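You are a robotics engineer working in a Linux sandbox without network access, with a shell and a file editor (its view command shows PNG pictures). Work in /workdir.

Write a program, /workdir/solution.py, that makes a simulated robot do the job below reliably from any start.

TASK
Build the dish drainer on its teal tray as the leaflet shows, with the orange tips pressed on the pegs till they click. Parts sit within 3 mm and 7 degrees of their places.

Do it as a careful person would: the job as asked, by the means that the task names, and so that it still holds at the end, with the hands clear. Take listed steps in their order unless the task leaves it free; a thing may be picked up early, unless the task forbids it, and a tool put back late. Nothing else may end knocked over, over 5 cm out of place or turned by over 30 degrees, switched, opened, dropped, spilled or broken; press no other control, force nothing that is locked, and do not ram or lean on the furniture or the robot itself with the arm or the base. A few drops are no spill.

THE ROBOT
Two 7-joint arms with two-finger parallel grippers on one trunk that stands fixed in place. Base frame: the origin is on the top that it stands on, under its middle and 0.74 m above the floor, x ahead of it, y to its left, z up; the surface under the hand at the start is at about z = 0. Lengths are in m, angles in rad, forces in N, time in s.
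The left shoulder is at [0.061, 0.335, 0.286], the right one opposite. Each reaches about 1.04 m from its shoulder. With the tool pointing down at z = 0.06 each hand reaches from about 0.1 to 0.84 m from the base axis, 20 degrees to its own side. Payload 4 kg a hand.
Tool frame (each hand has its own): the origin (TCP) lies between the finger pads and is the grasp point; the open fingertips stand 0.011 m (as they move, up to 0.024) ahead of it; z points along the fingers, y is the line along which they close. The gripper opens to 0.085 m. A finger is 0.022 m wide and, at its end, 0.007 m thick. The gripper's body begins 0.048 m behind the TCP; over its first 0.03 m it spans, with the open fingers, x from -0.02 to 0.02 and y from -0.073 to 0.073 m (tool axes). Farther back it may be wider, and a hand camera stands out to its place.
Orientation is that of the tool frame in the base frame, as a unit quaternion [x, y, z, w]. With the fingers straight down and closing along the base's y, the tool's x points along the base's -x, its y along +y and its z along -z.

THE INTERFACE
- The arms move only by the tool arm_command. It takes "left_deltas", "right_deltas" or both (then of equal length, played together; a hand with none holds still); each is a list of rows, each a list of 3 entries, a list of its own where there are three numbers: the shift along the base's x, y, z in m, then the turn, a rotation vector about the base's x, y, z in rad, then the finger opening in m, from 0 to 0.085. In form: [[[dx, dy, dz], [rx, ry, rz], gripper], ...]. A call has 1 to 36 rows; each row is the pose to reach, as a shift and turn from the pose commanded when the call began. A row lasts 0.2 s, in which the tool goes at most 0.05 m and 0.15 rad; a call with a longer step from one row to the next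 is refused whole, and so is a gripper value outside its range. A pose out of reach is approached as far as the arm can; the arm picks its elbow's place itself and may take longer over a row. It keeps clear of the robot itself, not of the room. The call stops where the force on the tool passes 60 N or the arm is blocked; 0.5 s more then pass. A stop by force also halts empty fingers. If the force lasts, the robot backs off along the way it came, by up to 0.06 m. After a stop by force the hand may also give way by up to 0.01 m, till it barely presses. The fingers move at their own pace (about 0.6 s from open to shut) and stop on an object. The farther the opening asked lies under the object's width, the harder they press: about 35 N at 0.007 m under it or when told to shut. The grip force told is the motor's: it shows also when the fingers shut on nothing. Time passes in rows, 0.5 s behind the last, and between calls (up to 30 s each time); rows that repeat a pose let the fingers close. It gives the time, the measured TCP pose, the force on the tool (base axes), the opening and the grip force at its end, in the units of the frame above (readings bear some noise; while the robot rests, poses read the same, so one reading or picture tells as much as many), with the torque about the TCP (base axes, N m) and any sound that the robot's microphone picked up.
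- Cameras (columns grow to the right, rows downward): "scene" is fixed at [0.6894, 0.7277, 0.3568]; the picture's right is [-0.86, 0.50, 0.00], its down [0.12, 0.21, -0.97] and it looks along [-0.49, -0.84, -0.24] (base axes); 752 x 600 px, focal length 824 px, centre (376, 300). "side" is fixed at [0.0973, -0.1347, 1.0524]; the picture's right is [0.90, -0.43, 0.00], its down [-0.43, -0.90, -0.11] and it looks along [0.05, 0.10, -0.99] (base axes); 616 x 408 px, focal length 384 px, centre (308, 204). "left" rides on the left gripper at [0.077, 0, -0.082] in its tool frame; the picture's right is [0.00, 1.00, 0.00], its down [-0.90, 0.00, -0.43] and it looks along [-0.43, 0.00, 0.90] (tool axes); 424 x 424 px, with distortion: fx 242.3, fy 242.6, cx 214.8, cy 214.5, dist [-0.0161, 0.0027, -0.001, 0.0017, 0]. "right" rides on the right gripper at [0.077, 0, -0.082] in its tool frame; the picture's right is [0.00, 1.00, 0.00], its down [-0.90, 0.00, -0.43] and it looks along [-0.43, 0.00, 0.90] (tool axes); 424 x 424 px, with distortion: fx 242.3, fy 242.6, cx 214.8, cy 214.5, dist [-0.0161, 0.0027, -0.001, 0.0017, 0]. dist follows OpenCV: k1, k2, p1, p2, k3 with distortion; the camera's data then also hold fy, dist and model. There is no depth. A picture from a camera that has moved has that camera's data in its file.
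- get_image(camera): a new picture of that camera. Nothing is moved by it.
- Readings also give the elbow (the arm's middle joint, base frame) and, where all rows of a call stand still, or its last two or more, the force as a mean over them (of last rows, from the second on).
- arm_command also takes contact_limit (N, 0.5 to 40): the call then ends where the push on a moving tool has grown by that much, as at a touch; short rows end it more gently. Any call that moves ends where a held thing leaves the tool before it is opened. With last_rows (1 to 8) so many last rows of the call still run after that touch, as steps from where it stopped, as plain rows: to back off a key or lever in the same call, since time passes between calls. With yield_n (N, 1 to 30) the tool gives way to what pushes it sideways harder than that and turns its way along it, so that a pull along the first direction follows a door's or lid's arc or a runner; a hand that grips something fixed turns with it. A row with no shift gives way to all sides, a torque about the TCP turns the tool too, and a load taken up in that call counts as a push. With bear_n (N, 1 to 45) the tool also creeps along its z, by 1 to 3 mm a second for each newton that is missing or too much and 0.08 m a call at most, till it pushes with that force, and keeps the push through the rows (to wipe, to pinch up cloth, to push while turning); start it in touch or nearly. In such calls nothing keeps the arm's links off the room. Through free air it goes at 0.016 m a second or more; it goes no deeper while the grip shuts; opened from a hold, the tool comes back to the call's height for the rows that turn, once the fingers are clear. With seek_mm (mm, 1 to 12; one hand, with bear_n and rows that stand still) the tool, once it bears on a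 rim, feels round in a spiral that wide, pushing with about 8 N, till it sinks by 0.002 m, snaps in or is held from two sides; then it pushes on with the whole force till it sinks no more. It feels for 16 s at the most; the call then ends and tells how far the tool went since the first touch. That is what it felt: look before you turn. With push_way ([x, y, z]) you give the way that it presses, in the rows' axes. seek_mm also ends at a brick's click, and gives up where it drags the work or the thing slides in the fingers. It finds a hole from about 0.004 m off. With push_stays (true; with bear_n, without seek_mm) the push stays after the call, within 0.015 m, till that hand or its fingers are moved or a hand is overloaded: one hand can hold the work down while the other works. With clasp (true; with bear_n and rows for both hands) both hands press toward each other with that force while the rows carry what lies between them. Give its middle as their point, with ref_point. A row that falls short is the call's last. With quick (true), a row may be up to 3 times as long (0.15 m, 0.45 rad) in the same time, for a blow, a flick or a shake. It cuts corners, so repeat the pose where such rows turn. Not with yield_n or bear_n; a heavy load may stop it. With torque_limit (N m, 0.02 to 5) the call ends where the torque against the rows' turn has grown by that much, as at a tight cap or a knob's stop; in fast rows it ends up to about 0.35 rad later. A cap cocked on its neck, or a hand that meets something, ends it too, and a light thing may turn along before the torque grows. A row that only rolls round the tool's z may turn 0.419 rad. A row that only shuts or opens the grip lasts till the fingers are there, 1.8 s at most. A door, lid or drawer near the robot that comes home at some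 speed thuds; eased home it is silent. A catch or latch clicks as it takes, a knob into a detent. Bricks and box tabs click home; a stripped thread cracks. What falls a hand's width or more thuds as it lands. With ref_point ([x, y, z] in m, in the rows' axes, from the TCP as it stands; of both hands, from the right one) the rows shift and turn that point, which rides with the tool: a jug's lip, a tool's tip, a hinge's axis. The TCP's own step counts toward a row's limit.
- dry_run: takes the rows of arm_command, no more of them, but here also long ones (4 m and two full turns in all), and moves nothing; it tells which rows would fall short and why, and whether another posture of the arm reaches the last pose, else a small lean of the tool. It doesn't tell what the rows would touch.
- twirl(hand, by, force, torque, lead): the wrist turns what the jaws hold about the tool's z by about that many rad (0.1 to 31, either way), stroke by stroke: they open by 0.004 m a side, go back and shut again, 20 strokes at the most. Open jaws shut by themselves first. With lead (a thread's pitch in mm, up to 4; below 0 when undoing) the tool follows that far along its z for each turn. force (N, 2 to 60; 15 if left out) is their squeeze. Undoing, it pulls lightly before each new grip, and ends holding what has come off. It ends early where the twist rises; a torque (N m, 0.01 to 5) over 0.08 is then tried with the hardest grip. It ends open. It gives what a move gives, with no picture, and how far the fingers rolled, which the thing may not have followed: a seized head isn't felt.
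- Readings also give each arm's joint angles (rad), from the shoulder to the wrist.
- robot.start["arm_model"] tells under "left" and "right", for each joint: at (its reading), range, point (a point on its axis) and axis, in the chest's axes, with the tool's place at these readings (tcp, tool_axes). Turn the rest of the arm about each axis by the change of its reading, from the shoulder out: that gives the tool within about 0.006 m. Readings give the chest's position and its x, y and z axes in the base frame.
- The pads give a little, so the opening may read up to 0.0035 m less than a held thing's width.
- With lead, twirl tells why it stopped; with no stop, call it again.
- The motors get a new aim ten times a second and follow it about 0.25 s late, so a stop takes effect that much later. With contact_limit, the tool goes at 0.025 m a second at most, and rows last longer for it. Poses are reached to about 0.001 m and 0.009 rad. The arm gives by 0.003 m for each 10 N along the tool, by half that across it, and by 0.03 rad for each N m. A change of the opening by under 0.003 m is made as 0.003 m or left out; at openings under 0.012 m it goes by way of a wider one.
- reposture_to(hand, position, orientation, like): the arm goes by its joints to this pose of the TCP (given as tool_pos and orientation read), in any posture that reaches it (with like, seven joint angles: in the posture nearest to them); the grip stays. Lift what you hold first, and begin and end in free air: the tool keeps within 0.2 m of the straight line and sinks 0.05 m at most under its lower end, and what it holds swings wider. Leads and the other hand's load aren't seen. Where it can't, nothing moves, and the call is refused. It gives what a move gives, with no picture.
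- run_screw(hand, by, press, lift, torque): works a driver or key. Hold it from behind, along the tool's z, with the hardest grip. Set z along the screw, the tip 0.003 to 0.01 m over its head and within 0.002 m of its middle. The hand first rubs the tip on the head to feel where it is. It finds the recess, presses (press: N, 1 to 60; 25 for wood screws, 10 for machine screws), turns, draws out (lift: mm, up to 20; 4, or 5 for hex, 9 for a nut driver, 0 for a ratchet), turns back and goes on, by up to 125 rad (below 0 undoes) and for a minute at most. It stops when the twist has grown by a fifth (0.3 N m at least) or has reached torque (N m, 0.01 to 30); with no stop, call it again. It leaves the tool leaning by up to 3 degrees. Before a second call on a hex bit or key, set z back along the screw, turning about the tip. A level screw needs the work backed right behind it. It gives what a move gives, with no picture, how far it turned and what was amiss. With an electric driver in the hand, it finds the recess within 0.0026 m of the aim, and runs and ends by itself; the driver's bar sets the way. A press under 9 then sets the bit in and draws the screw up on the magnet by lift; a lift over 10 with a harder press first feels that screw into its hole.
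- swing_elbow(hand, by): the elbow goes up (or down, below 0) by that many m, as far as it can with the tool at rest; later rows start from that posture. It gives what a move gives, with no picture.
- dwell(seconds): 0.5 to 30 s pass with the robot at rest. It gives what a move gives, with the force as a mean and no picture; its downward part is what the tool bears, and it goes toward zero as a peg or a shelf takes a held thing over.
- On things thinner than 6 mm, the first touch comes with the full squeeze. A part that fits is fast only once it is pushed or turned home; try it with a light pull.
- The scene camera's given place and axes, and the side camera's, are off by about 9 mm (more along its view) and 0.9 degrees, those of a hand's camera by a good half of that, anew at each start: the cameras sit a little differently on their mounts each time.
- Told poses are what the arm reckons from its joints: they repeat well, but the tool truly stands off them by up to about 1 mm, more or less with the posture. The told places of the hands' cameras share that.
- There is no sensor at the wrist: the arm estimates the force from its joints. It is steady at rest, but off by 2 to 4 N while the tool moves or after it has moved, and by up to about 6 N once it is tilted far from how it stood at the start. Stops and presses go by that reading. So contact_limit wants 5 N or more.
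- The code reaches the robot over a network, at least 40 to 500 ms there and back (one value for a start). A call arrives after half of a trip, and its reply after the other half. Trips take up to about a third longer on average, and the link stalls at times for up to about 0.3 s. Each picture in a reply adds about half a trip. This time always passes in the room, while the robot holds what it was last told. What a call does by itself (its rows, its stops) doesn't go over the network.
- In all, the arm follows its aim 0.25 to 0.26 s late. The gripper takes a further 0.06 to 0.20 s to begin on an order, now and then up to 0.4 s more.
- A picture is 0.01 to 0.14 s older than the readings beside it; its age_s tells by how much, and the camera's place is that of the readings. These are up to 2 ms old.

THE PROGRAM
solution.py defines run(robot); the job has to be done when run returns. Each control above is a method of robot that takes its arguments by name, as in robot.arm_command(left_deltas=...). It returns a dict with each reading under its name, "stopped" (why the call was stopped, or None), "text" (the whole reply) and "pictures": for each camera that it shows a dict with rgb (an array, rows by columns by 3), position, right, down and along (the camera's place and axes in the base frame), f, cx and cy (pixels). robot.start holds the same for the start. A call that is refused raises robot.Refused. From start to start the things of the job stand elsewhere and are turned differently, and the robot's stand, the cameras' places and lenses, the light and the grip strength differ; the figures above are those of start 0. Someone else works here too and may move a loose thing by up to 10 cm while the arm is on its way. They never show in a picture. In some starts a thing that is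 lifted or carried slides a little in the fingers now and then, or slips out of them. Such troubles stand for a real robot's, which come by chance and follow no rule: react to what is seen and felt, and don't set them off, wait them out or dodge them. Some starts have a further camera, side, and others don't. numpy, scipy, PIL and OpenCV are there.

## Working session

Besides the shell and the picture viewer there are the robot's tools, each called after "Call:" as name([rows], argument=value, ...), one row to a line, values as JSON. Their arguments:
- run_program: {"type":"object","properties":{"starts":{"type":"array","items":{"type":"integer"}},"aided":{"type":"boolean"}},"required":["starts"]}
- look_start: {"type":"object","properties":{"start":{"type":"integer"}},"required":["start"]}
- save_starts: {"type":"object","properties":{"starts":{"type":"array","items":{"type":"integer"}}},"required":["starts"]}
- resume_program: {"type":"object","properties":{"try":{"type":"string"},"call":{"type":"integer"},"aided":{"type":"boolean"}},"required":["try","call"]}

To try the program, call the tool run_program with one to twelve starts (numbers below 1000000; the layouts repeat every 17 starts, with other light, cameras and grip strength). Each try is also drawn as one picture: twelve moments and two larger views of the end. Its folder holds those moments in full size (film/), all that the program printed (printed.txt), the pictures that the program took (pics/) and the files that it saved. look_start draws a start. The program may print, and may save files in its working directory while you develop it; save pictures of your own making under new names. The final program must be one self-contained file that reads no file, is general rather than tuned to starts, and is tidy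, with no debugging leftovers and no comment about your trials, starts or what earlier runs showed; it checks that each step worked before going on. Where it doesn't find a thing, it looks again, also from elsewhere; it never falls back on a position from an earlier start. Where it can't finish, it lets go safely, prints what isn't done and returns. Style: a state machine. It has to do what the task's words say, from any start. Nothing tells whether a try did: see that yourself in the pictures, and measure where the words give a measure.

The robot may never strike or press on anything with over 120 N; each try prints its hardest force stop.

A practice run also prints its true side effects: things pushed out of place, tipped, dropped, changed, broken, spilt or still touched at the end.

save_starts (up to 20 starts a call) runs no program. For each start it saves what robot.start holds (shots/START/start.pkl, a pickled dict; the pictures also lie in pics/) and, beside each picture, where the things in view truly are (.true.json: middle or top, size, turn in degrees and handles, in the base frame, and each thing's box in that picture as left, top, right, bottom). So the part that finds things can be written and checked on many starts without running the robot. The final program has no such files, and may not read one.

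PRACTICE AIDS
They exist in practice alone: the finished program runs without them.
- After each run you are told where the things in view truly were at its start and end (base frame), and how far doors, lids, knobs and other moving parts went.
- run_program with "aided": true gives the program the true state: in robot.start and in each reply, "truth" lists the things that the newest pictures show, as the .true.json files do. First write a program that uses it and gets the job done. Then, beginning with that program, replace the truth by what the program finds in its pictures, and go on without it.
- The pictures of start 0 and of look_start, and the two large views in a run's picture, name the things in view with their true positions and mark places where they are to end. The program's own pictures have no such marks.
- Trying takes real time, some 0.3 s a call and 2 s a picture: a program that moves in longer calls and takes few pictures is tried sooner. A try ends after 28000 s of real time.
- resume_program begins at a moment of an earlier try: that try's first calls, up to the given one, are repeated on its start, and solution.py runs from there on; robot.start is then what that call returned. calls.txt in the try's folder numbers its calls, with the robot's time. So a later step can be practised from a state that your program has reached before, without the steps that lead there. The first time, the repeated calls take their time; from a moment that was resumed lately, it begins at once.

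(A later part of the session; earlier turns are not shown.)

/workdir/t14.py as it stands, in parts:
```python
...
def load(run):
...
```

Call:
run_program(starts=[224,225,226,227,228,229,230,231,232,233,234,235])

```text
start 224: the program ran to its end; ended at 717 s after 329 calls; force stops 0; side effects: none; picture: runs/031_start224/film.png
truly, at the start (base frame, m): drainer tray middle [0.323, -0.004, 0.017], turned -88.0 degrees; plate hoop middle [0.33, 0.331, 0.053], turned -60.0 degrees; plate hoop middle [0.35, 0.296, 0.053], turned -60.0 degrees; plate hoop middle [0.37, 0.262, 0.053], turned -60.0 degrees; plate hoop middle [0.39, 0.227, 0.053], turned -60.0 degrees; cup peg middle [0.18, -0.328, 0.061], turned -92.0 degrees; cup peg middle [0.224, -0.33, 0.061], turned -92.0 degrees; cup peg middle [0.268, -0.331, 0.061], turned -92.0 degrees; cutlery cup middle [0.166, -0.002, 0.039], turned -147.0 degrees; cup divider middle [0.314, -0.333, 0.055], turned -92.0 degrees; peg tip middle [0.435, -0.207, 0.009], turned -11.0 degrees; peg tip middle [0.429, 0.073, 0.009], turned -36.0 degrees; peg tip middle [0.157, -0.092, 0.009], turned 49.0 degrees; dish drainer leaflet middle [0.575, -0.016, 0.133], turned -90.0 degrees; tile shard middle [0.455, -0.473, 0.007], turned -38.0 degrees; tile shard middle [0.357, -0.473, 0.007], turned -120.0 degrees
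truly, at the end (base frame, m): drainer tray middle [0.323, -0.004, 0.017], turned -88.0 degrees; plate hoop middle [0.323, 0.008, 0.059], turned -88.0 degrees; plate hoop middle [0.322, 0.04, 0.059], turned -88.0 degrees; plate hoop middle [0.321, 0.072, 0.059], turned -88.0 degrees; plate hoop middle [0.32, 0.104, 0.059], turned -88.0 degrees; cup peg middle [0.282, -0.041, 0.067], turned -165.0 degrees; cup peg middle [0.284, -0.101, 0.067], turned 18.0 degrees; cup peg middle [0.366, -0.038, 0.067], turned 1.0 degrees; cutlery cup middle [0.352, -0.099, 0.053], turned -89.0 degrees; cup divider middle [0.352, -0.1, 0.065], turned -89.0 degrees; peg tip middle [0.282, -0.041, 0.116], turned 19.0 degrees; peg tip middle [0.284, -0.101, 0.116], turned -63.0 degrees; peg tip middle [0.366, -0.038, 0.116], turned 81.0 degrees; soap pump middle [0.375, 0.705, 0.079], turned -90.0 degrees; tile shard middle [0.265, -0.569, 0.007], turned -37.0 degrees; soap pump middle [0.435, 0.705, 0.079], turned -90.0 degrees
The dish drainer is built.

start 225: the program ran to its end; ended at 639 s after 307 calls; force stops 0; side effects: none; picture: runs/031_start225/film.png
truly, at the start (base frame, m): drainer tray middle [0.285, -0.026, 0.017], turned 81.0 degrees; plate hoop middle [0.365, 0.373, 0.053], turned -127.0 degrees; plate hoop middle [0.341, 0.341, 0.053], turned -127.0 degrees; plate hoop middle [0.317, 0.309, 0.053], turned -127.0 degrees; plate hoop middle [0.293, 0.277, 0.053], turned -127.0 degrees; cup peg middle [0.231, -0.297, 0.061], turned -90.0 degrees; cup peg middle [0.275, -0.297, 0.061], turned -90.0 degrees; cup peg middle [0.319, -0.297, 0.061], turned -90.0 degrees; cutlery cup middle [0.137, 0.125, 0.039], turned 26.0 degrees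; cup divider middle [0.366, -0.297, 0.055], turned -90.0 degrees; peg tip middle [0.145, 0.205, 0.009], turned 141.0 degrees; peg tip middle [0.155, -0.202, 0.009], turned -54.0 degrees; peg tip middle [0.4, -0.216, 0.009], turned 43.0 degrees; dish drainer leaflet middle [0.547, -0.023, 0.133], turned -85.0 degrees; tile shard middle [0.405, -0.423, 0.007], turned -38.0 degrees; peg block middle [0.299, -0.297, 0.014], turned -90.0 degrees
truly, at the end (base frame, m): drainer tray middle [0.285, -0.026, 0.017], turned 81.0 degrees; plate hoop middle [0.269, -0.133, 0.059], turned 81.0 degrees; plate hoop middle [0.274, -0.101, 0.059], turned 81.0 degrees; plate hoop middle [0.279, -0.07, 0.059], turned -98.0 degrees; plate hoop middle [0.283, -0.038, 0.059], turned -98.0 degrees; cup peg middle [0.332, 0.003, 0.067], turned -98.0 degrees; cup peg middle [0.341, 0.062, 0.067], turned -81.0 degrees; cup peg middle [0.249, 0.015, 0.067], turned -22.0 degrees; cutlery cup middle [0.274, 0.073, 0.053], turned 82.0 degrees; cup divider middle [0.274, 0.073, 0.065], turned -97.0 degrees; peg tip middle [0.332, 0.003, 0.116], turned 43.0 degrees; peg tip middle [0.341, 0.062, 0.116], turned 13.0 degrees; peg tip middle [0.249, 0.015, 0.116], turned 83.0 degrees; tile shard middle [0.215, -0.519, 0.007], turned -37.0 degrees; tile shard middle [0.307, -0.519, 0.007], turned -94.0 degrees; trivet frame middle [0.28, -0.69, 0.01], turned -90.0 degrees
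hoop 2, carry: the part has slid in the fingers.
hoop 3, carry: the part has slid in the fingers.
hoop 4, carry: the part has slid in the fingers.
divider, carry: the part has slid in the fingers.
The dish drainer is built.

start 226: the program ran to its end; ended at 589 s after 289 calls; force stops 0; side effects: none; picture: runs/031_start226/film.png
truly, at the start (base frame, m): drainer tray middle [0.284, 0.11, 0.017], turned -98.0 degrees; plate hoop middle [0.369, 0.422, 0.053], turned -79.0 degrees; plate hoop middle [0.377, 0.383, 0.053], turned -79.0 degrees; plate hoop middle [0.384, 0.344, 0.053], turned -79.0 degrees; plate hoop middle [0.392, 0.304, 0.053], turned -79.0 degrees; cup peg middle [0.156, -0.23, 0.061], turned -93.0 degrees; cup peg middle [0.2, -0.233, 0.061], turned -93.0 degrees; cup peg middle [0.244, -0.235, 0.061], turned -93.0 degrees; cutlery cup middle [0.338, -0.113, 0.039], turned -73.0 degrees; cup divider middle [0.29, -0.238, 0.055], turned -93.0 degrees; peg tip middle [0.155, 0.016, 0.009], turned 55.0 degrees; peg tip middle [0.165, 0.07, 0.009], turned 43.0 degrees; peg tip middle [0.236, 0.285, 0.009], turned -100.0 degrees; dish drainer leaflet middle [0.523, 0.042, 0.133], turned -98.0 degrees; hoop block middle [0.381, 0.363, 0.013], turned -79.0 degrees; peg block middle [0.224, -0.234, 0.014], turned -93.0 degrees
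truly, at the end (base frame, m): drainer tray middle [0.284, 0.11, 0.017], turned -98.0 degrees; plate hoop middle [0.285, 0.122, 0.059], turned -98.0 degrees; plate hoop middle [0.29, 0.153, 0.059], turned -98.0 degrees; plate hoop middle [0.294, 0.185, 0.059], turned -98.0 degrees; plate hoop middle [0.298, 0.217, 0.059], turned -98.0 degrees; cup peg middle [0.237, 0.08, 0.067], turned 23.0 degrees; cup peg middle [0.229, 0.02, 0.067], turned 69.0 degrees; cup peg middle [0.32, 0.068, 0.067], turned -10.0 degrees; cutlery cup middle [0.296, 0.012, 0.053], turned -98.0 degrees; cup divider middle [0.296, 0.011, 0.065], turned -98.0 degrees; peg tip middle [0.229, 0.02, 0.116], turned 50.0 degrees; peg tip middle [0.32, 0.068, 0.116], turned 18.0 degrees; peg tip middle [0.237, 0.08, 0.116], turned -123.0 degrees; trivet frame middle [0.28, -0.64, 0.01], turned -90.0 degrees; tile shard middle [0.215, -0.469, 0.007], turned -37.0 degrees; tile shard middle [0.307, -0.469, 0.007], turned -94.0 degrees
The dish drainer is built.

start 227: the program ran to its end; ended at 673 s after 314 calls; force stops 0; side effects: none; picture: runs/031_start227/film.png
truly, at the start (base frame, m): drainer tray middle [0.294, 0.093, 0.017], turned -62.0 degrees; plate hoop middle [0.3, 0.436, 0.053], turned -97.0 degrees; plate hoop middle [0.294, 0.396, 0.053], turned -97.0 degrees; plate hoop middle [0.289, 0.357, 0.053], turned -97.0 degrees; plate hoop middle [0.284, 0.317, 0.053], turned -97.0 degrees; cup peg middle [0.262, -0.206, 0.061], turned -90.0 degrees; cup peg middle [0.306, -0.206, 0.061], turned -90.0 degrees; cup peg middle [0.35, -0.206, 0.061], turned -90.0 degrees; cutlery cup middle [0.177, -0.289, 0.039], turned -79.0 degrees; cup divider middle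 [0.396, -0.206, 0.055], turned -90.0 degrees; peg tip middle [0.473, -0.159, 0.009], turned 74.0 degrees; peg tip middle [0.292, -0.136, 0.009], turned -21.0 degrees; peg tip middle [0.476, -0.083, 0.009], turned 117.0 degrees; dish drainer leaflet middle [0.615, -0.019, 0.133], turned -92.0 degrees; peg block middle [0.33, -0.206, 0.014], turned -90.0 degrees; tile shard middle [0.455, -0.373, 0.007], turned -38.0 degrees
truly, at the end (base frame, m): drainer tray middle [0.294, 0.093, 0.017], turned -62.0 degrees; plate hoop middle [0.258, 0.16, 0.059], turned 118.0 degrees; plate hoop middle [0.288, 0.103, 0.059], turned -62.0 degrees; plate hoop middle [0.273, 0.132, 0.059], turned -62.0 degrees; plate hoop middle [0.244, 0.188, 0.059], turned -62.0 degrees; cup peg middle [0.274, 0.041, 0.067], turned -45.0 degrees; cup peg middle [0.302, -0.012, 0.067], turned -63.0 degrees; cup peg middle [0.348, 0.08, 0.067], turned -63.0 degrees; cutlery cup middle [0.361, 0.02, 0.053], turned -62.0 degrees; cup divider middle [0.361, 0.02, 0.065], turned -62.0 degrees; peg tip middle [0.302, -0.012, 0.116], turned 96.0 degrees; peg tip middle [0.274, 0.041, 0.116], turned -3.0 degrees; peg tip middle [0.348, 0.08, 0.116], turned 143.0 degrees; tile shard middle [0.265, -0.469, 0.007], turned -37.0 degrees; trivet frame middle [0.33, -0.64, 0.01], turned -90.0 degrees; tile shard middle [0.357, -0.469, 0.007], turned -94.0 degrees
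tip 2, carry: backing off.
tip 2, recover: the part is not in the fingers.
tip 2, recover: looking for the tip.
The dish drainer is built.

start 228: the program ran to its end; ended at 699 s after 317 calls; force stops 0; side effects: none; picture: runs/031_start228/film.png
truly, at the start (base frame, m): drainer tray middle [0.182, 0.008, 0.017], turned -100.0 degrees; plate hoop middle [0.302, 0.315, 0.053], turned -99.0 degrees; plate hoop middle [0.295, 0.276, 0.053], turned -99.0 degrees; plate hoop middle [0.289, 0.236, 0.053], turned -99.0 degrees; plate hoop middle [0.283, 0.197, 0.053], turned -99.0 degrees; cup peg middle [0.185, -0.323, 0.061], turned -85.0 degrees; cup peg middle [0.229, -0.319, 0.061], turned -85.0 degrees; cup peg middle [0.273, -0.315, 0.061], turned -85.0 degrees; cutlery cup middle [0.123, -0.205, 0.039], turned 36.0 degrees; cup divider middle [0.319, -0.31, 0.055], turned -85.0 degrees; peg tip middle [0.038, 0.222, 0.009], turned -85.0 degrees; peg tip middle [0.33, 0.014, 0.009], turned 51.0 degrees; peg tip middle [0.039, -0.228, 0.009], turned -111.0 degrees; dish drainer leaflet middle [0.499, -0.008, 0.133], turned -96.0 degrees; mosaic trivet leaflet middle [0.529, -0.74, 0.133], turned -90.0 degrees; tile shard middle [0.347, -0.566, 0.007], turned -100.0 degrees
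truly, at the end (base frame, m): drainer tray middle [0.182, 0.008, 0.017], turned -100.0 degrees; plate hoop middle [0.184, 0.02, 0.059], turned -100.0 degrees; plate hoop middle [0.19, 0.052, 0.059], turned -100.0 degrees; plate hoop middle [0.195, 0.083, 0.059], turned -100.0 degrees; plate hoop middle [0.201, 0.115, 0.059], turned -100.0 degrees; cup peg middle [0.135, -0.02, 0.067], turned -100.0 degrees; cup peg middle [0.125, -0.079, 0.067], turned -9.0 degrees; cup peg middle [0.217, -0.034, 0.067], turned -10.0 degrees; cutlery cup middle [0.192, -0.091, 0.053], turned 80.0 degrees; cup divider middle [0.192, -0.091, 0.065], turned -101.0 degrees; peg tip middle [0.135, -0.02, 0.116], turned -67.0 degrees; peg tip middle [0.217, -0.034, 0.116], turned 56.0 degrees; peg tip middle [0.125, -0.079, 0.116], turned -99.0 degrees; soap pump middle [0.335, 0.705, 0.079], turned -90.0 degrees; tile shard middle [0.256, -0.569, 0.007], turned -94.0 degrees; tile shard middle [0.165, -0.569, 0.007], turned -37.0 degrees
tip 2, grasp: looking for the tip.
tip 2, approach: backing off.
tip 2, approach: backing off.
The dish drainer is built.

start 229: the program ran to its end; ended at 616 s after 298 calls; force stops 0; side effects: none; picture: runs/031_start229/film.png
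truly, at the start (base frame, m): drainer tray middle [0.229, 0.151, 0.017], turned -90.0 degrees; plate hoop middle [0.261, 0.498, 0.053], turned -117.0 degrees; plate hoop middle [0.243, 0.462, 0.053], turned -117.0 degrees; plate hoop middle [0.226, 0.426, 0.053], turned -117.0 degrees; plate hoop middle [0.208, 0.391, 0.053], turned -117.0 degrees; cup peg middle [0.086, -0.195, 0.061], turned -83.0 degrees; cup peg middle [0.129, -0.19, 0.061], turned -83.0 degrees; cup peg middle [0.173, -0.185, 0.061], turned -83.0 degrees; cutlery cup middle [0.206, -0.075, 0.039], turned 165.0 degrees; cup divider middle [0.219, -0.179, 0.055], turned -83.0 degrees; peg tip middle [0.012, 0.083, 0.009], turned -3.0 degrees; peg tip middle [0.374, 0.144, 0.009], turned 172.0 degrees; peg tip middle [0.329, -0.096, 0.009], turned 18.0 degrees; dish drainer leaflet middle [0.514, 0.102, 0.133], turned -93.0 degrees; tile shard middle [0.355, -0.324, 0.007], turned -38.0 degrees; tile shard middle [0.257, -0.323, 0.007], turned -120.0 degrees
truly, at the end (base frame, m): drainer tray middle [0.229, 0.151, 0.017], turned -90.0 degrees; plate hoop middle [0.229, 0.259, 0.059], turned -90.0 degrees; plate hoop middle [0.229, 0.227, 0.059], turned -90.0 degrees; plate hoop middle [0.229, 0.195, 0.059], turned -90.0 degrees; plate hoop middle [0.229, 0.163, 0.059], turned -90.0 degrees; cup peg middle [0.187, 0.114, 0.067], turned 150.0 degrees; cup peg middle [0.187, 0.055, 0.067], turned 13.0 degrees; cup peg middle [0.271, 0.115, 0.067], turned -90.0 degrees; cutlery cup middle [0.255, 0.055, 0.053], turned 90.0 degrees; cup divider middle [0.255, 0.055, 0.065], turned -90.0 degrees; peg tip middle [0.187, 0.114, 0.116], turned -151.0 degrees; peg tip middle [0.187, 0.055, 0.116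], turned 140.0 degrees; peg tip middle [0.271, 0.115, 0.116], turned 32.0 degrees; trivet frame middle [0.23, -0.59, 0.01], turned -90.0 degrees; hoop block middle [0.235, 0.444, 0.013], turned -117.0 degrees; tile shard middle [0.257, -0.419, 0.007], turned -94.0 degrees
The dish drainer is built.

start 230: the program ran to its end; ended at 600 s after 283 calls; force stops 0; side effects: none; picture: runs/031_start230/film.png
truly, at the start (base frame, m): drainer tray middle [0.284, -0.008, 0.017], turned -79.0 degrees; plate hoop middle [0.202, 0.379, 0.053], turned -104.0 degrees; plate hoop middle [0.193, 0.34, 0.053], turned -104.0 degrees; plate hoop middle [0.184, 0.301, 0.053], turned -104.0 degrees; plate hoop middle [0.174, 0.262, 0.053], turned -104.0 degrees; cup peg middle [0.217, -0.3, 0.061], turned -62.0 degrees; cup peg middle [0.256, -0.279, 0.061], turned -62.0 degrees; cup peg middle [0.294, -0.258, 0.061], turned -62.0 degrees; cutlery cup middle [0.561, -0.269, 0.039], turned 166.0 degrees; cup divider middle [0.335, -0.237, 0.055], turned -62.0 degrees; peg tip middle [0.441, -0.225, 0.009], turned 26.0 degrees; peg tip middle [0.291, 0.323, 0.009], turned -113.0 degrees; peg tip middle [0.11, 0.037, 0.009], turned 42.0 degrees; dish drainer leaflet middle [0.566, 0.038, 0.133], turned -94.0 degrees; tile shard middle [0.405, -0.423, 0.007], turned -38.0 degrees; peg block middle [0.277, -0.268, 0.014], turned -62.0 degrees
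truly, at the end (base frame, m): drainer tray middle [0.284, -0.008, 0.017], turned -79.0 degrees; plate hoop middle [0.269, 0.067, 0.059], turned 101.0 degrees; plate hoop middle [0.276, 0.036, 0.059], turned -78.0 degrees; plate hoop middle [0.282, 0.004, 0.059], turned -79.0 degrees; plate hoop middle [0.263, 0.098, 0.059], turned -79.0 degrees; cup peg middle [0.25, -0.051, 0.067], turned -139.0 degrees; cup peg middle [0.262, -0.11, 0.067], turned 12.0 degrees; cup peg middle [0.333, -0.035, 0.067], turned 11.0 degrees; cutlery cup middle [0.328, -0.096, 0.053], turned -79.0 degrees; cup divider middle [0.328, -0.097, 0.065], turned -79.0 degrees; peg tip middle [0.333, -0.035, 0.116], turned 51.0 degrees; peg tip middle [0.25, -0.051, 0.116], turned -180.0 degrees; peg tip middle [0.262, -0.11, 0.116], turned 11.0 degrees; soap pump middle [0.325, 0.755, 0.079], turned -90.0 degrees; tile shard middle [0.215, -0.519, 0.007], turned -37.0 degrees; soap pump middle [0.385, 0.755, 0.079], turned -90.0 degrees
The dish drainer is built.

start 231: the program ran to its end; ended at 728 s after 346 calls; force stops 0; side effects: none; picture: runs/031_start231/film.png
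truly, at the start (base frame, m): drainer tray middle [0.217, 0.053, 0.017], turned -109.0 degrees; plate hoop middle [0.243, 0.374, 0.053], turned -86.0 degrees; plate hoop middle [0.246, 0.334, 0.053], turned -86.0 degrees; plate hoop middle [0.249, 0.294, 0.053], turned -86.0 degrees; plate hoop middle [0.252, 0.254, 0.053], turned -86.0 degrees; cup peg middle [0.18, -0.299, 0.061], turned -95.0 degrees; cup peg middle [0.224, -0.302, 0.061], turned -95.0 degrees; cup peg middle [0.268, -0.306, 0.061], turned -95.0 degrees; cutlery cup middle [0.208, -0.185, 0.039], turned 118.0 degrees; cup divider middle [0.314, -0.31, 0.055], turned -95.0 degrees; peg tip middle [0.44, 0.216, 0.009], turned 124.0 degrees; peg tip middle [0.349, 0.317, 0.009], turned 114.0 degrees; peg tip middle [0.375, -0.122, 0.009], turned -126.0 degrees; dish drainer leaflet middle [0.51, -0.029, 0.133], turned -88.0 degrees; tile shard middle [0.405, -0.424, 0.007], turned -38.0 degrees; tile shard middle [0.307, -0.423, 0.007], turned -120.0 degrees
truly, at the end (base frame, m): drainer tray middle [0.217, 0.053, 0.017], turned -109.0 degrees; plate hoop middle [0.231, 0.095, 0.059], turned -109.0 degrees; plate hoop middle [0.221, 0.065, 0.059], turned -109.0 degrees; plate hoop middle [0.241, 0.125, 0.059], turned -109.0 degrees; plate hoop middle [0.251, 0.155, 0.059], turned -109.0 degrees; cup peg middle [0.165, 0.033, 0.067], turned 26.0 degrees; cup peg middle [0.147, -0.024, 0.067], turned -20.0 degrees; cup peg middle [0.246, 0.005, 0.067], turned -19.0 degrees; cutlery cup middle [0.212, -0.046, 0.053], turned 71.0 degrees; cup divider middle [0.212, -0.047, 0.065], turned -109.0 degrees; peg tip middle [0.165, 0.033, 0.116], turned 58.0 degrees; peg tip middle [0.147, -0.024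, 0.116], turned 30.0 degrees; peg tip middle [0.246, 0.005, 0.116], turned -100.0 degrees; soap pump middle [0.325, 0.755, 0.079], turned -90.0 degrees; tile shard middle [0.215, -0.519, 0.007], turned -37.0 degrees; soap pump middle [0.385, 0.755, 0.079], turned -90.0 degrees
cutlery cup, align: looking for the tray.
The dish drainer is built.

start 232: the program ran to its end; ended at 574 s after 284 calls; force stops 0; side effects: none; picture: runs/031_start232/film.png
truly, at the start (base frame, m): drainer tray middle [0.261, 0.033, 0.017], turned 57.0 degrees; plate hoop middle [0.336, 0.343, 0.053], turned -86.0 degrees; plate hoop middle [0.339, 0.304, 0.053], turned -86.0 degrees; plate hoop middle [0.341, 0.264, 0.053], turned -86.0 degrees; plate hoop middle [0.344, 0.224, 0.053], turned -86.0 degrees; cup peg middle [0.342, -0.23, 0.061], turned -98.0 degrees; cup peg middle [0.386, -0.236, 0.061], turned -98.0 degrees; cup peg middle [0.429, -0.243, 0.061], turned -98.0 degrees; cutlery cup middle [0.131, -0.187, 0.039], turned -29.0 degrees; cup divider middle [0.475, -0.25, 0.055], turned -98.0 degrees; peg tip middle [0.451, -0.124, 0.009], turned -103.0 degrees; peg tip middle [0.431, 0.028, 0.009], turned 64.0 degrees; peg tip middle [0.224, -0.173, 0.009], turned -82.0 degrees; dish drainer leaflet middle [0.586, 0.125, 0.133], turned -95.0 degrees; peg block middle [0.409, -0.24, 0.014], turned -98.0 degrees; tile shard middle [0.455, -0.424, 0.007], turned -38.0 degrees
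truly, at the end (base frame, m): drainer tray middle [0.262, 0.033, 0.017], turned 57.0 degrees; plate hoop middle [0.255, 0.023, 0.059], turned -123.0 degrees; plate hoop middle [0.238, -0.004, 0.059], turned -123.0 degrees; plate hoop middle [0.221, -0.031, 0.059], turned -123.0 degrees; plate hoop middle [0.204, -0.057, 0.059], turned -123.0 degrees; cup peg middle [0.316, 0.041, 0.067], turned -62.0 degrees; cup peg middle [0.348, 0.091, 0.067], turned -123.0 degrees; cup peg middle [0.246, 0.086, 0.067], turned -39.0 degrees; cutlery cup middle [0.292, 0.129, 0.053], turned -123.0 degrees; cup divider middle [0.292, 0.128, 0.065], turned -123.0 degrees; peg tip middle [0.246, 0.086, 0.116], turned -62.0 degrees; peg tip middle [0.348, 0.091, 0.116], turned 74.0 degrees; peg tip middle [0.316, 0.041, 0.116], turned -66.0 degrees; tile shard middle [0.265, -0.519, 0.007], turned -37.0 degrees; tile shard middle [0.356, -0.519, 0.007], turned -94.0 degrees; tile shard middle [0.27, -0.421, 0.007], turned -94.0 degrees
The dish drainer is built.

start 233: the program ran to its end; ended at 598 s after 302 calls; force stops 0; side effects: none; picture: runs/031_start233/film.png
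truly, at the start (base frame, m): drainer tray middle [0.338, -0.033, 0.017], turned -90.0 degrees; plate hoop middle [0.271, 0.291, 0.053], turned -95.0 degrees; plate hoop middle [0.268, 0.251, 0.053], turned -95.0 degrees; plate hoop middle [0.264, 0.211, 0.053], turned -95.0 degrees; plate hoop middle [0.261, 0.171, 0.053], turned -95.0 degrees; cup peg middle [0.226, -0.401, 0.061], turned -81.0 degrees; cup peg middle [0.269, -0.394, 0.061], turned -81.0 degrees; cup peg middle [0.313, -0.388, 0.061], turned -81.0 degrees; cutlery cup middle [0.383, -0.261, 0.039], turned -93.0 degrees; cup divider middle [0.358, -0.381, 0.055], turned -81.0 degrees; peg tip middle [0.163, 0.107, 0.009], turned -147.0 degrees; peg tip middle [0.477, -0.022, 0.009], turned -85.0 degrees; peg tip middle [0.276, -0.225, 0.009], turned -133.0 degrees; tile shard middle [0.455, -0.523, 0.007], turned -38.0 degrees; tile shard middle [0.447, -0.616, 0.007], turned -100.0 degrees; tile shard middle [0.357, -0.523, 0.007], turned -120.0 degrees
truly, at the end (base frame, m): drainer tray middle [0.338, -0.033, 0.017], turned -90.0 degrees; plate hoop middle [0.338, -0.02, 0.059], turned -90.0 degrees; plate hoop middle [0.338, 0.011, 0.059], turned -90.0 degrees; plate hoop middle [0.338, 0.043, 0.059], turned -90.0 degrees; plate hoop middle [0.338, 0.075, 0.059], turned -90.0 degrees; cup peg middle [0.296, -0.069, 0.067], turned 76.0 degrees; cup peg middle [0.296, -0.129, 0.067], turned -1.0 degrees; cup peg middle [0.38, -0.069, 0.067], turned 1.0 degrees; cutlery cup middle [0.364, -0.128, 0.053], turned -90.0 degrees; cup divider middle [0.364, -0.128, 0.065], turned -90.0 degrees; peg tip middle [0.296, -0.129, 0.116], turned 177.0 degrees; peg tip middle [0.38, -0.069, 0.116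], turned -81.0 degrees; peg tip middle [0.296, -0.069, 0.116], turned -129.0 degrees; tile shard middle [0.27, -0.521, 0.007], turned -94.0 degrees; tile shard middle [0.265, -0.619, 0.007], turned -37.0 degrees; tile shard middle [0.357, -0.523, 0.007], turned -120.0 degrees
The dish drainer is built.

start 234: the program ran to its end; ended at 683 s after 326 calls; force stops 0; side effects: none; picture: runs/031_start234/film.png
truly, at the start (base frame, m): drainer tray middle [0.28, 0.12, 0.017], turned -176.0 degrees; plate hoop middle [0.187, 0.367, 0.053], turned -92.0 degrees; plate hoop middle [0.185, 0.327, 0.053], turned -92.0 degrees; plate hoop middle [0.184, 0.287, 0.053], turned -92.0 degrees; plate hoop middle [0.182, 0.247, 0.053], turned -92.0 degrees; cup peg middle [0.239, -0.17, 0.061], turned -89.0 degrees; cup peg middle [0.283, -0.169, 0.061], turned -89.0 degrees; cup peg middle [0.327, -0.168, 0.061], turned -89.0 degrees; cutlery cup middle [0.198, -0.023, 0.039], turned 110.0 degrees; cup divider middle [0.373, -0.166, 0.055], turned -89.0 degrees; peg tip middle [0.252, 0.444, 0.009], turned -166.0 degrees; peg tip middle [0.421, -0.048, 0.009], turned -160.0 degrees; peg tip middle [0.214, -0.266, 0.009], turned 37.0 degrees; dish drainer leaflet middle [0.574, 0.105, 0.133], turned -91.0 degrees; tile shard middle [0.405, -0.323, 0.007], turned -38.0 degrees; peg block middle [0.307, -0.168, 0.014], turned -89.0 degrees
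truly, at the end (base frame, m): drainer tray middle [0.28, 0.12, 0.017], turned -176.0 degrees; plate hoop middle [0.356, 0.126, 0.059], turned -176.0 degrees; plate hoop middle [0.292, 0.121, 0.059], turned -175.0 degrees; plate hoop middle [0.324, 0.123, 0.059], turned -176.0 degrees; plate hoop middle [0.388, 0.128, 0.059], turned 5.0 degrees; cup peg middle [0.241, 0.159, 0.067], turned -100.0 degrees; cup peg middle [0.181, 0.154, 0.067], turned 4.0 degrees; cup peg middle [0.247, 0.075, 0.067], turned -86.0 degrees; cutlery cup middle [0.186, 0.087, 0.053], turned -175.0 degrees; cup divider middle [0.187, 0.087, 0.065], turned 5.0 degrees; peg tip middle [0.181, 0.154, 0.116], turned 109.0 degrees; peg tip middle [0.247, 0.075, 0.116], turned -144.0 degrees; peg tip middle [0.241, 0.159, 0.116], turned -18.0 degrees; trivet frame middle [0.28, -0.59, 0.01], turned -90.0 degrees; tile shard middle [0.215, -0.419, 0.007], turned -37.0 degrees; tile shard middle [0.307, -0.419, 0.007], turned -94.0 degrees
cutlery cup, align: looking for the tray.
The dish drainer is built.

start 235: the program ran to its end; ended at 605 s after 307 calls; force stops 0; side effects: none; picture: runs/031_start235/film.png
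truly, at the start (base frame, m): drainer tray middle [0.25, -0.024, 0.017], turned -3.0 degrees; plate hoop middle [0.277, 0.237, 0.053], turned -108.0 degrees; plate hoop middle [0.264, 0.199, 0.053], turned -108.0 degrees; plate hoop middle [0.252, 0.161, 0.053], turned -108.0 degrees; plate hoop middle [0.239, 0.124, 0.053], turned -108.0 degrees; cup peg middle [0.158, -0.348, 0.061], turned -90.0 degrees; cup peg middle [0.202, -0.348, 0.061], turned -90.0 degrees; cup peg middle [0.246, -0.348, 0.061], turned -90.0 degrees; cutlery cup middle [0.069, -0.449, 0.039], turned -89.0 degrees; cup divider middle [0.292, -0.348, 0.055], turned -90.0 degrees; peg tip middle [0.311, -0.193, 0.009], turned -159.0 degrees; peg tip middle [0.136, -0.228, 0.009], turned -141.0 degrees; peg tip middle [0.396, -0.374, 0.009], turned -92.0 degrees; dish drainer leaflet middle [0.526, -0.049, 0.133], turned -86.0 degrees; tile shard middle [0.405, -0.523, 0.007], turned -38.0 degrees; tile shard middle [0.307, -0.523, 0.007], turned -120.0 degrees
truly, at the end (base frame, m): drainer tray middle [0.25, -0.024, 0.017], turned -3.0 degrees; plate hoop middle [0.238, -0.024, 0.059], turned 177.0 degrees; plate hoop middle [0.206, -0.022, 0.059], turned 177.0 degrees; plate hoop middle [0.175, -0.02, 0.059], turned 177.0 degrees; plate hoop middle [0.142, -0.018, 0.059], turned 177.0 degrees; cup peg middle [0.284, -0.068, 0.067], turned -63.0 degrees; cup peg middle [0.344, -0.071, 0.067], turned 177.0 degrees; cup peg middle [0.288, 0.015, 0.067], turned 87.0 degrees; cutlery cup middle [0.347, -0.004, 0.053], turned -3.0 degrees; cup divider middle [0.347, -0.004, 0.065], turned -2.0 degrees; peg tip middle [0.344, -0.071, 0.116], turned -145.0 degrees; peg tip middle [0.284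, -0.068, 0.116], turned -69.0 degrees; peg tip middle [0.288, 0.015, 0.116], turned -35.0 degrees; soap pump middle [0.325, 0.655, 0.079], turned -90.0 degrees; soap pump middle [0.385, 0.655, 0.079], turned -90.0 degrees; tile shard middle [0.22, -0.521, 0.007], turned -94.0 degrees
The dish drainer is built.
```

```bash
cd /workdir; sed -n 255,300p runs/031_start228/calls.txt | awk '{printf "%s %s %s; ", $1,$2,$4}'; echo; ls runs/031_start228/pics | tail -64 | grep png | tr '\n' ' '; cat mont.py | head -20; cat runs/031_start228/pics/$(ls runs/031_start228/pics | grep json | tail -1)
```

```text
255 543.0 arm_command; 256 543.3 get_image; 257 546.8 arm_command; 258 547.0 get_image; 259 550.2 arm_command; 260 550.4 get_image; 261 553.1 arm_command; 262 553.4 get_image; 263 570.0 arm_command; 264 571.2 arm_command; 265 574.4 arm_command; 266 575.6 arm_command; 267 590.9 arm_command; 268 591.1 get_image; 269 592.4 arm_command; 270 598.8 arm_command; 271 599.0 get_image; 272 600.7 arm_command; 273 602.2 arm_command; 274 605.4 arm_command; 275 605.6 get_image; 276 607.4 arm_command; 277 607.6 get_image; 278 609.5 arm_command; 279 609.8 get_image; 280 612.5 arm_command; 281 614.3 arm_command; 282 615.4 arm_command; 283 616.3 arm_command; 284 617.7 arm_command; 285 619.2 arm_command; 286 619.4 get_image; 287 625.2 arm_command; 288 627.3 arm_command; 289 632.6 reposture_to; 290 637.5 arm_command; 291 639.7 arm_command; 292 640.0 get_image; 293 641.3 arm_command; 294 647.8 arm_command; 295 648.0 get_image; 296 649.7 arm_command; 297 651.2 arm_command; 298 655.0 arm_command; 299 655.2 get_image; 300 657.2 arm_command; 
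247_right.png 249_right.png 251_right.png 253_right.png 256_right.png 260_right.png 263_right.png 266_right.png 271_right.png 273_right.png 275_right.png 285_right.png 287_right.png 290_right.png 293_right.png 295_right.png 297_right.png 300_right.png 307_right.png 310_right.png 314_right.png 316_right.png 318_right.png 325_right.png 332_left.png 335_left.png 339_left.png 341_left.png 344_left.png 351_left.png 353_left.png 355_left.png import sys,cv2,numpy as np
def mont(files,out,cols,scale=1.0,label=True):
    ims=[cv2.imread(f) if isinstance(f,str) else f for f in files]
    ims=[cv2.resize(i,None,fx=scale,fy=scale,interpolation=cv2.INTER_CUBIC if scale>1 else cv2.INTER_AREA) for i in ims]
    h=max(i.shape[0] for i in ims); w=max(i.shape[1] for i in ims)
    rows=(len(ims)+cols-1)//cols
    M=np.zeros((rows*h,cols*w,3),np.uint8)
    for k,i in enumerate(ims):
        r,c=divmod(k,cols); M[r*h:r*h+i.shape[0],c*w:c*w+i.shape[1]]=i
        if label:
            t=files[k][-28:] if isinstance(files[k],str) else str(k)
            cv2.putText(M,t,(c*w+3,r*h+14),0,0.45,(0,0,0),3);cv2.putText(M,t,(c*w+3,r*h+14),0,0.45,(0,255,255),1)
    cv2.imwrite(out,M)
if __name__=='__main__':
    mont(sys.argv[4:],sys.argv[1],int(sys.argv[2]),float(sys.argv[3]))
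{"position": [0.102, -0.013, 0.3678], "right": [-0.2621, 0.965, 0.0012], "down": [0.8851, 0.2399, 0.3989], "along": [0.3846, 0.1056, -0.917], "f": 242.3, "cx": 214.8, "cy": 214.5, "fy": 242.6, "dist": [-0.0161, 0.0027, -0.001, 0.0017, 0], "model": "radial", "age_s": 0.029}
```

```bash
cd /workdir; cat src/c_arm.py
```

```text
# ---------------------------------------------------------------- the arms

SHOULDER = {"left": np.array([0.06, 0.33, 0.286]), "right": np.array([0.06, -0.33, 0.286])}
UPPER_ARM, FOREARM, WRIST_TO_TOOL = 0.4208, 0.3143, 0.3095
# Postures keep the elbow on top: azimuth, shoulder, elbow, forearm roll, wrist bend, wrist roll.
POSTURE_LOW = np.array([-2.6, -0.7, 0.45, -1.8, 0.35, -2.7])
POSTURE_HIGH = np.array([2.6, 1.6, 2.47, 1.8, 1.9, 2.7])
CAMERA_ON_TOOL = shift(0.077, 0, -0.082) @ turn("y", -25.4 * DEG) @ turn("z", 90 * DEG)


def posture_for(hand, tool):
    """Inverse kinematics for one tool pose or a stack of them."""
    wrist = tool[..., :3, 3] - WRIST_TO_TOOL * tool[..., :3, 2] - SHOULDER[hand]
    span = np.linalg.norm(wrist, axis=-1)
    cosine = (span ** 2 - UPPER_ARM ** 2 - FOREARM ** 2) / (2 * UPPER_ARM * FOREARM)
    elbow = np.arccos(np.clip(cosine, -1, 1))
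    azimuth = np.arctan2(wrist[..., 1], wrist[..., 0])
    shoulder = np.arccos(wrist[..., 2] / span) - np.arctan2(
        FOREARM * np.sin(elbow), UPPER_ARM + FOREARM * np.cos(elbow))
    m = turn("y", -shoulder - elbow) @ turn("z", -azimuth) @ tool @ turn("z", math.pi)
    return np.stack([azimuth, shoulder, elbow, np.arctan2(m[..., 1, 2], m[..., 0, 2]),
                     np.arccos(np.clip(m[..., 2, 2], -1, 1)), np.arctan2(m[..., 2, 1], -m[..., 2, 0])], -1)


def tool_for(hand, posture):
    """Forward kinematics for one posture or a stack of them."""
    azimuth, shoulder, elbow, roll, bend, wrist = np.moveaxis(posture, -1, 0)
    return (shift(*SHOULDER[hand]) @ turn("z", azimuth) @ turn("y", shoulder) @ shift(z=UPPER_ARM)
            @ turn("y", elbow) @ shift(z=FOREARM) @ turn("z", roll) @ turn("y", bend)
            @ turn("z", wrist + math.pi) @ shift(z=WRIST_TO_TOOL))


def forearm(hand, tool):
    """Points along the forearm's axis for a tool pose."""
    azimuth, shoulder, elbow = posture_for(hand, tool)[:3]
    link = shift(*SHOULDER[hand]) @ turn("z", azimuth) @ turn("y", shoulder) @ shift(z=UPPER_ARM) @ turn("y", elbow)
    return moved(link, np.outer(np.linspace(0, FOREARM, 8), [0, 0, 1]))


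def joint_room(hand, tool):
    """How far (rad) the tightest joint stays from its limit; below 0 is out of reach."""
    posture = posture_for(hand, tool)
    return np.minimum(posture - POSTURE_LOW, POSTURE_HIGH - posture).min(-1)


def joint_angles(hand, posture):
    """The seven joint readings that belong to a posture."""
    side = 1 if hand == "left" else -1
    azimuth, shoulder, elbow, roll, bend, wrist = posture
    return [-side * azimuth, shoulder, 0.0, elbow, side * roll, bend, side * wrist]


def straight(start, end, stride=0.04, swing=0.13):
    """Row poses along the straight line from start to end."""
    distance, angle = gap(end, start)
    count = max(1, math.ceil(max(distance / stride, angle / swing)))
    return list(nudged(start, np.outer(np.arange(1, count + 1) / count, difference(end, start))))


def sweep(hand, start, end):
    """Row poses from start to end that change the posture evenly, and so stay in reach."""
    first, last = posture_for(hand, start), posture_for(hand, end)
    share = np.linspace(0, 1, 41)
    fine = tool_for(hand, first + np.outer(share, last - first))
    lengths = np.linalg.norm(np.diff(fine[:, :3, 3], axis=0), axis=1)
    angles = Rotation.from_matrix(fine[1:, :3, :3] @ np.swapaxes(fine[:-1, :3, :3], 1, 2)).magnitude()
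    rows = np.r_[0, np.cumsum(np.maximum(lengths / 0.04, angles / 0.135) + 1e-9)]
    share = np.interp(np.linspace(0, rows[-1], math.ceil(rows[-1]) + 1)[1:], rows, share)
    return list(tool_for(hand, first + np.outer(share, last - first)))


FINGER_HALF = 11 * MM


def fingertip(width):
    """How far the fingertips stand ahead of the tool's origin at an opening."""
    return math.sqrt(0.057 ** 2 - (width / 2 - 0.0054) ** 2) - 0.0323


@functools.lru_cache(maxsize=None)
def hand_solids(opening_mm):
    """Fingers, palm, camera and wrist in the tool's frame."""
    hand = Shape("hand", DARK)
    face, end = opening_mm / 2, fingertip(opening_mm * MM) / MM
    curl = 0.8 * (1 - opening_mm / 85)
    inner, outer = (face + 7.7, end - 44.5), (face + 25.7, end - 51)
    knuckle = (30.6 + 31.7 * math.cos(curl - 0.12), -83.5 + 31.7 * math.sin(curl - 0.12))
    links = [((face + 3.7, end - 3.7), (face + 3.7, end - 38), 11, 3.7),
             ((face + 9, end - 23), (face + 10, end - 45), 11, 4),
             (inner, outer, 13.5, 6.5), ((13.2, -77.5), inner, 19.5, 6.5),
             (knuckle, outer, 13.5, 6), ((30.6, -83.5), knuckle, 13.5, 7)]
    for side in (-1, 1):
        for (y0, z0), (y1, z1), wide, thick in links:
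            pose = shift(0, side * (y0 + y1) / 2, (z0 + z1) / 2) @ turn("x", math.atan2(side * (y0 - y1), z1 - z0))
            hand.solid(pose, (wide, thick, math.hypot(y1 - y0, z1 - z0) / 2 + thick))
    hand.block((-30, -38, -90), (30, 38, -64))
    hand.rod((0, 0, -90), (0, 0, -355), 46)
    hand.block((-75, -25, -130), (-30, 25, -80))
    hand.block((40, -45, -185), (75, 45, -145))
    return hand.solids


CAMERA_SOLIDS = Solids(CAMERA_ON_TOOL @ shift(z=-0.012), (0.017, 0.017, 0.017), [False])
```

```bash
cd /workdir; for n in 275 285 287 290 293 295 297 300 307 310; do python -c "
import json; d=json.load(open('runs/031_start228/pics/${n}_right.json')); print($n, d['position'], d['along'])"; done; cd runs/031_start228/pics; python /workdir/mont.py /workdir/v/m1.png 4 0.8 287_right.png 290_right.png 293_right.png 295_right.png 297_right.png 300_right.png 307_right.png 310_right.png
```

```text
275 [0.1734, 0.0284, 0.2323] [0.2495, -0.3506, -0.9027]
285 [0.1711, 0.0272, 0.2553] [0.2517, -0.3472, -0.9033]
287 [0.0386, -0.0803, 0.1991] [-0.003, -0.8228, -0.5683]
290 [0.0383, -0.1077, 0.0635] [0.0039, -0.8236, -0.5671]
293 [0.1799, -0.1464, 0.2696] [-0.5882, -0.3401, -0.7338]
295 [0.0396, -0.0673, 0.2695] [-0.0027, -0.6785, -0.7347]
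297 [-0.0743, -0.113, 0.2697] [0.4791, -0.48, -0.7348]
300 [-0.1172, -0.1871, 0.27] [0.6583, -0.1723, -0.7327]
307 [0.1189, -0.1105, 0.1841] [-0.401, -0.792, -0.4605]
310 [0.1021, -0.1431, 0.0477] [-0.4013, -0.7916, -0.4608]
```

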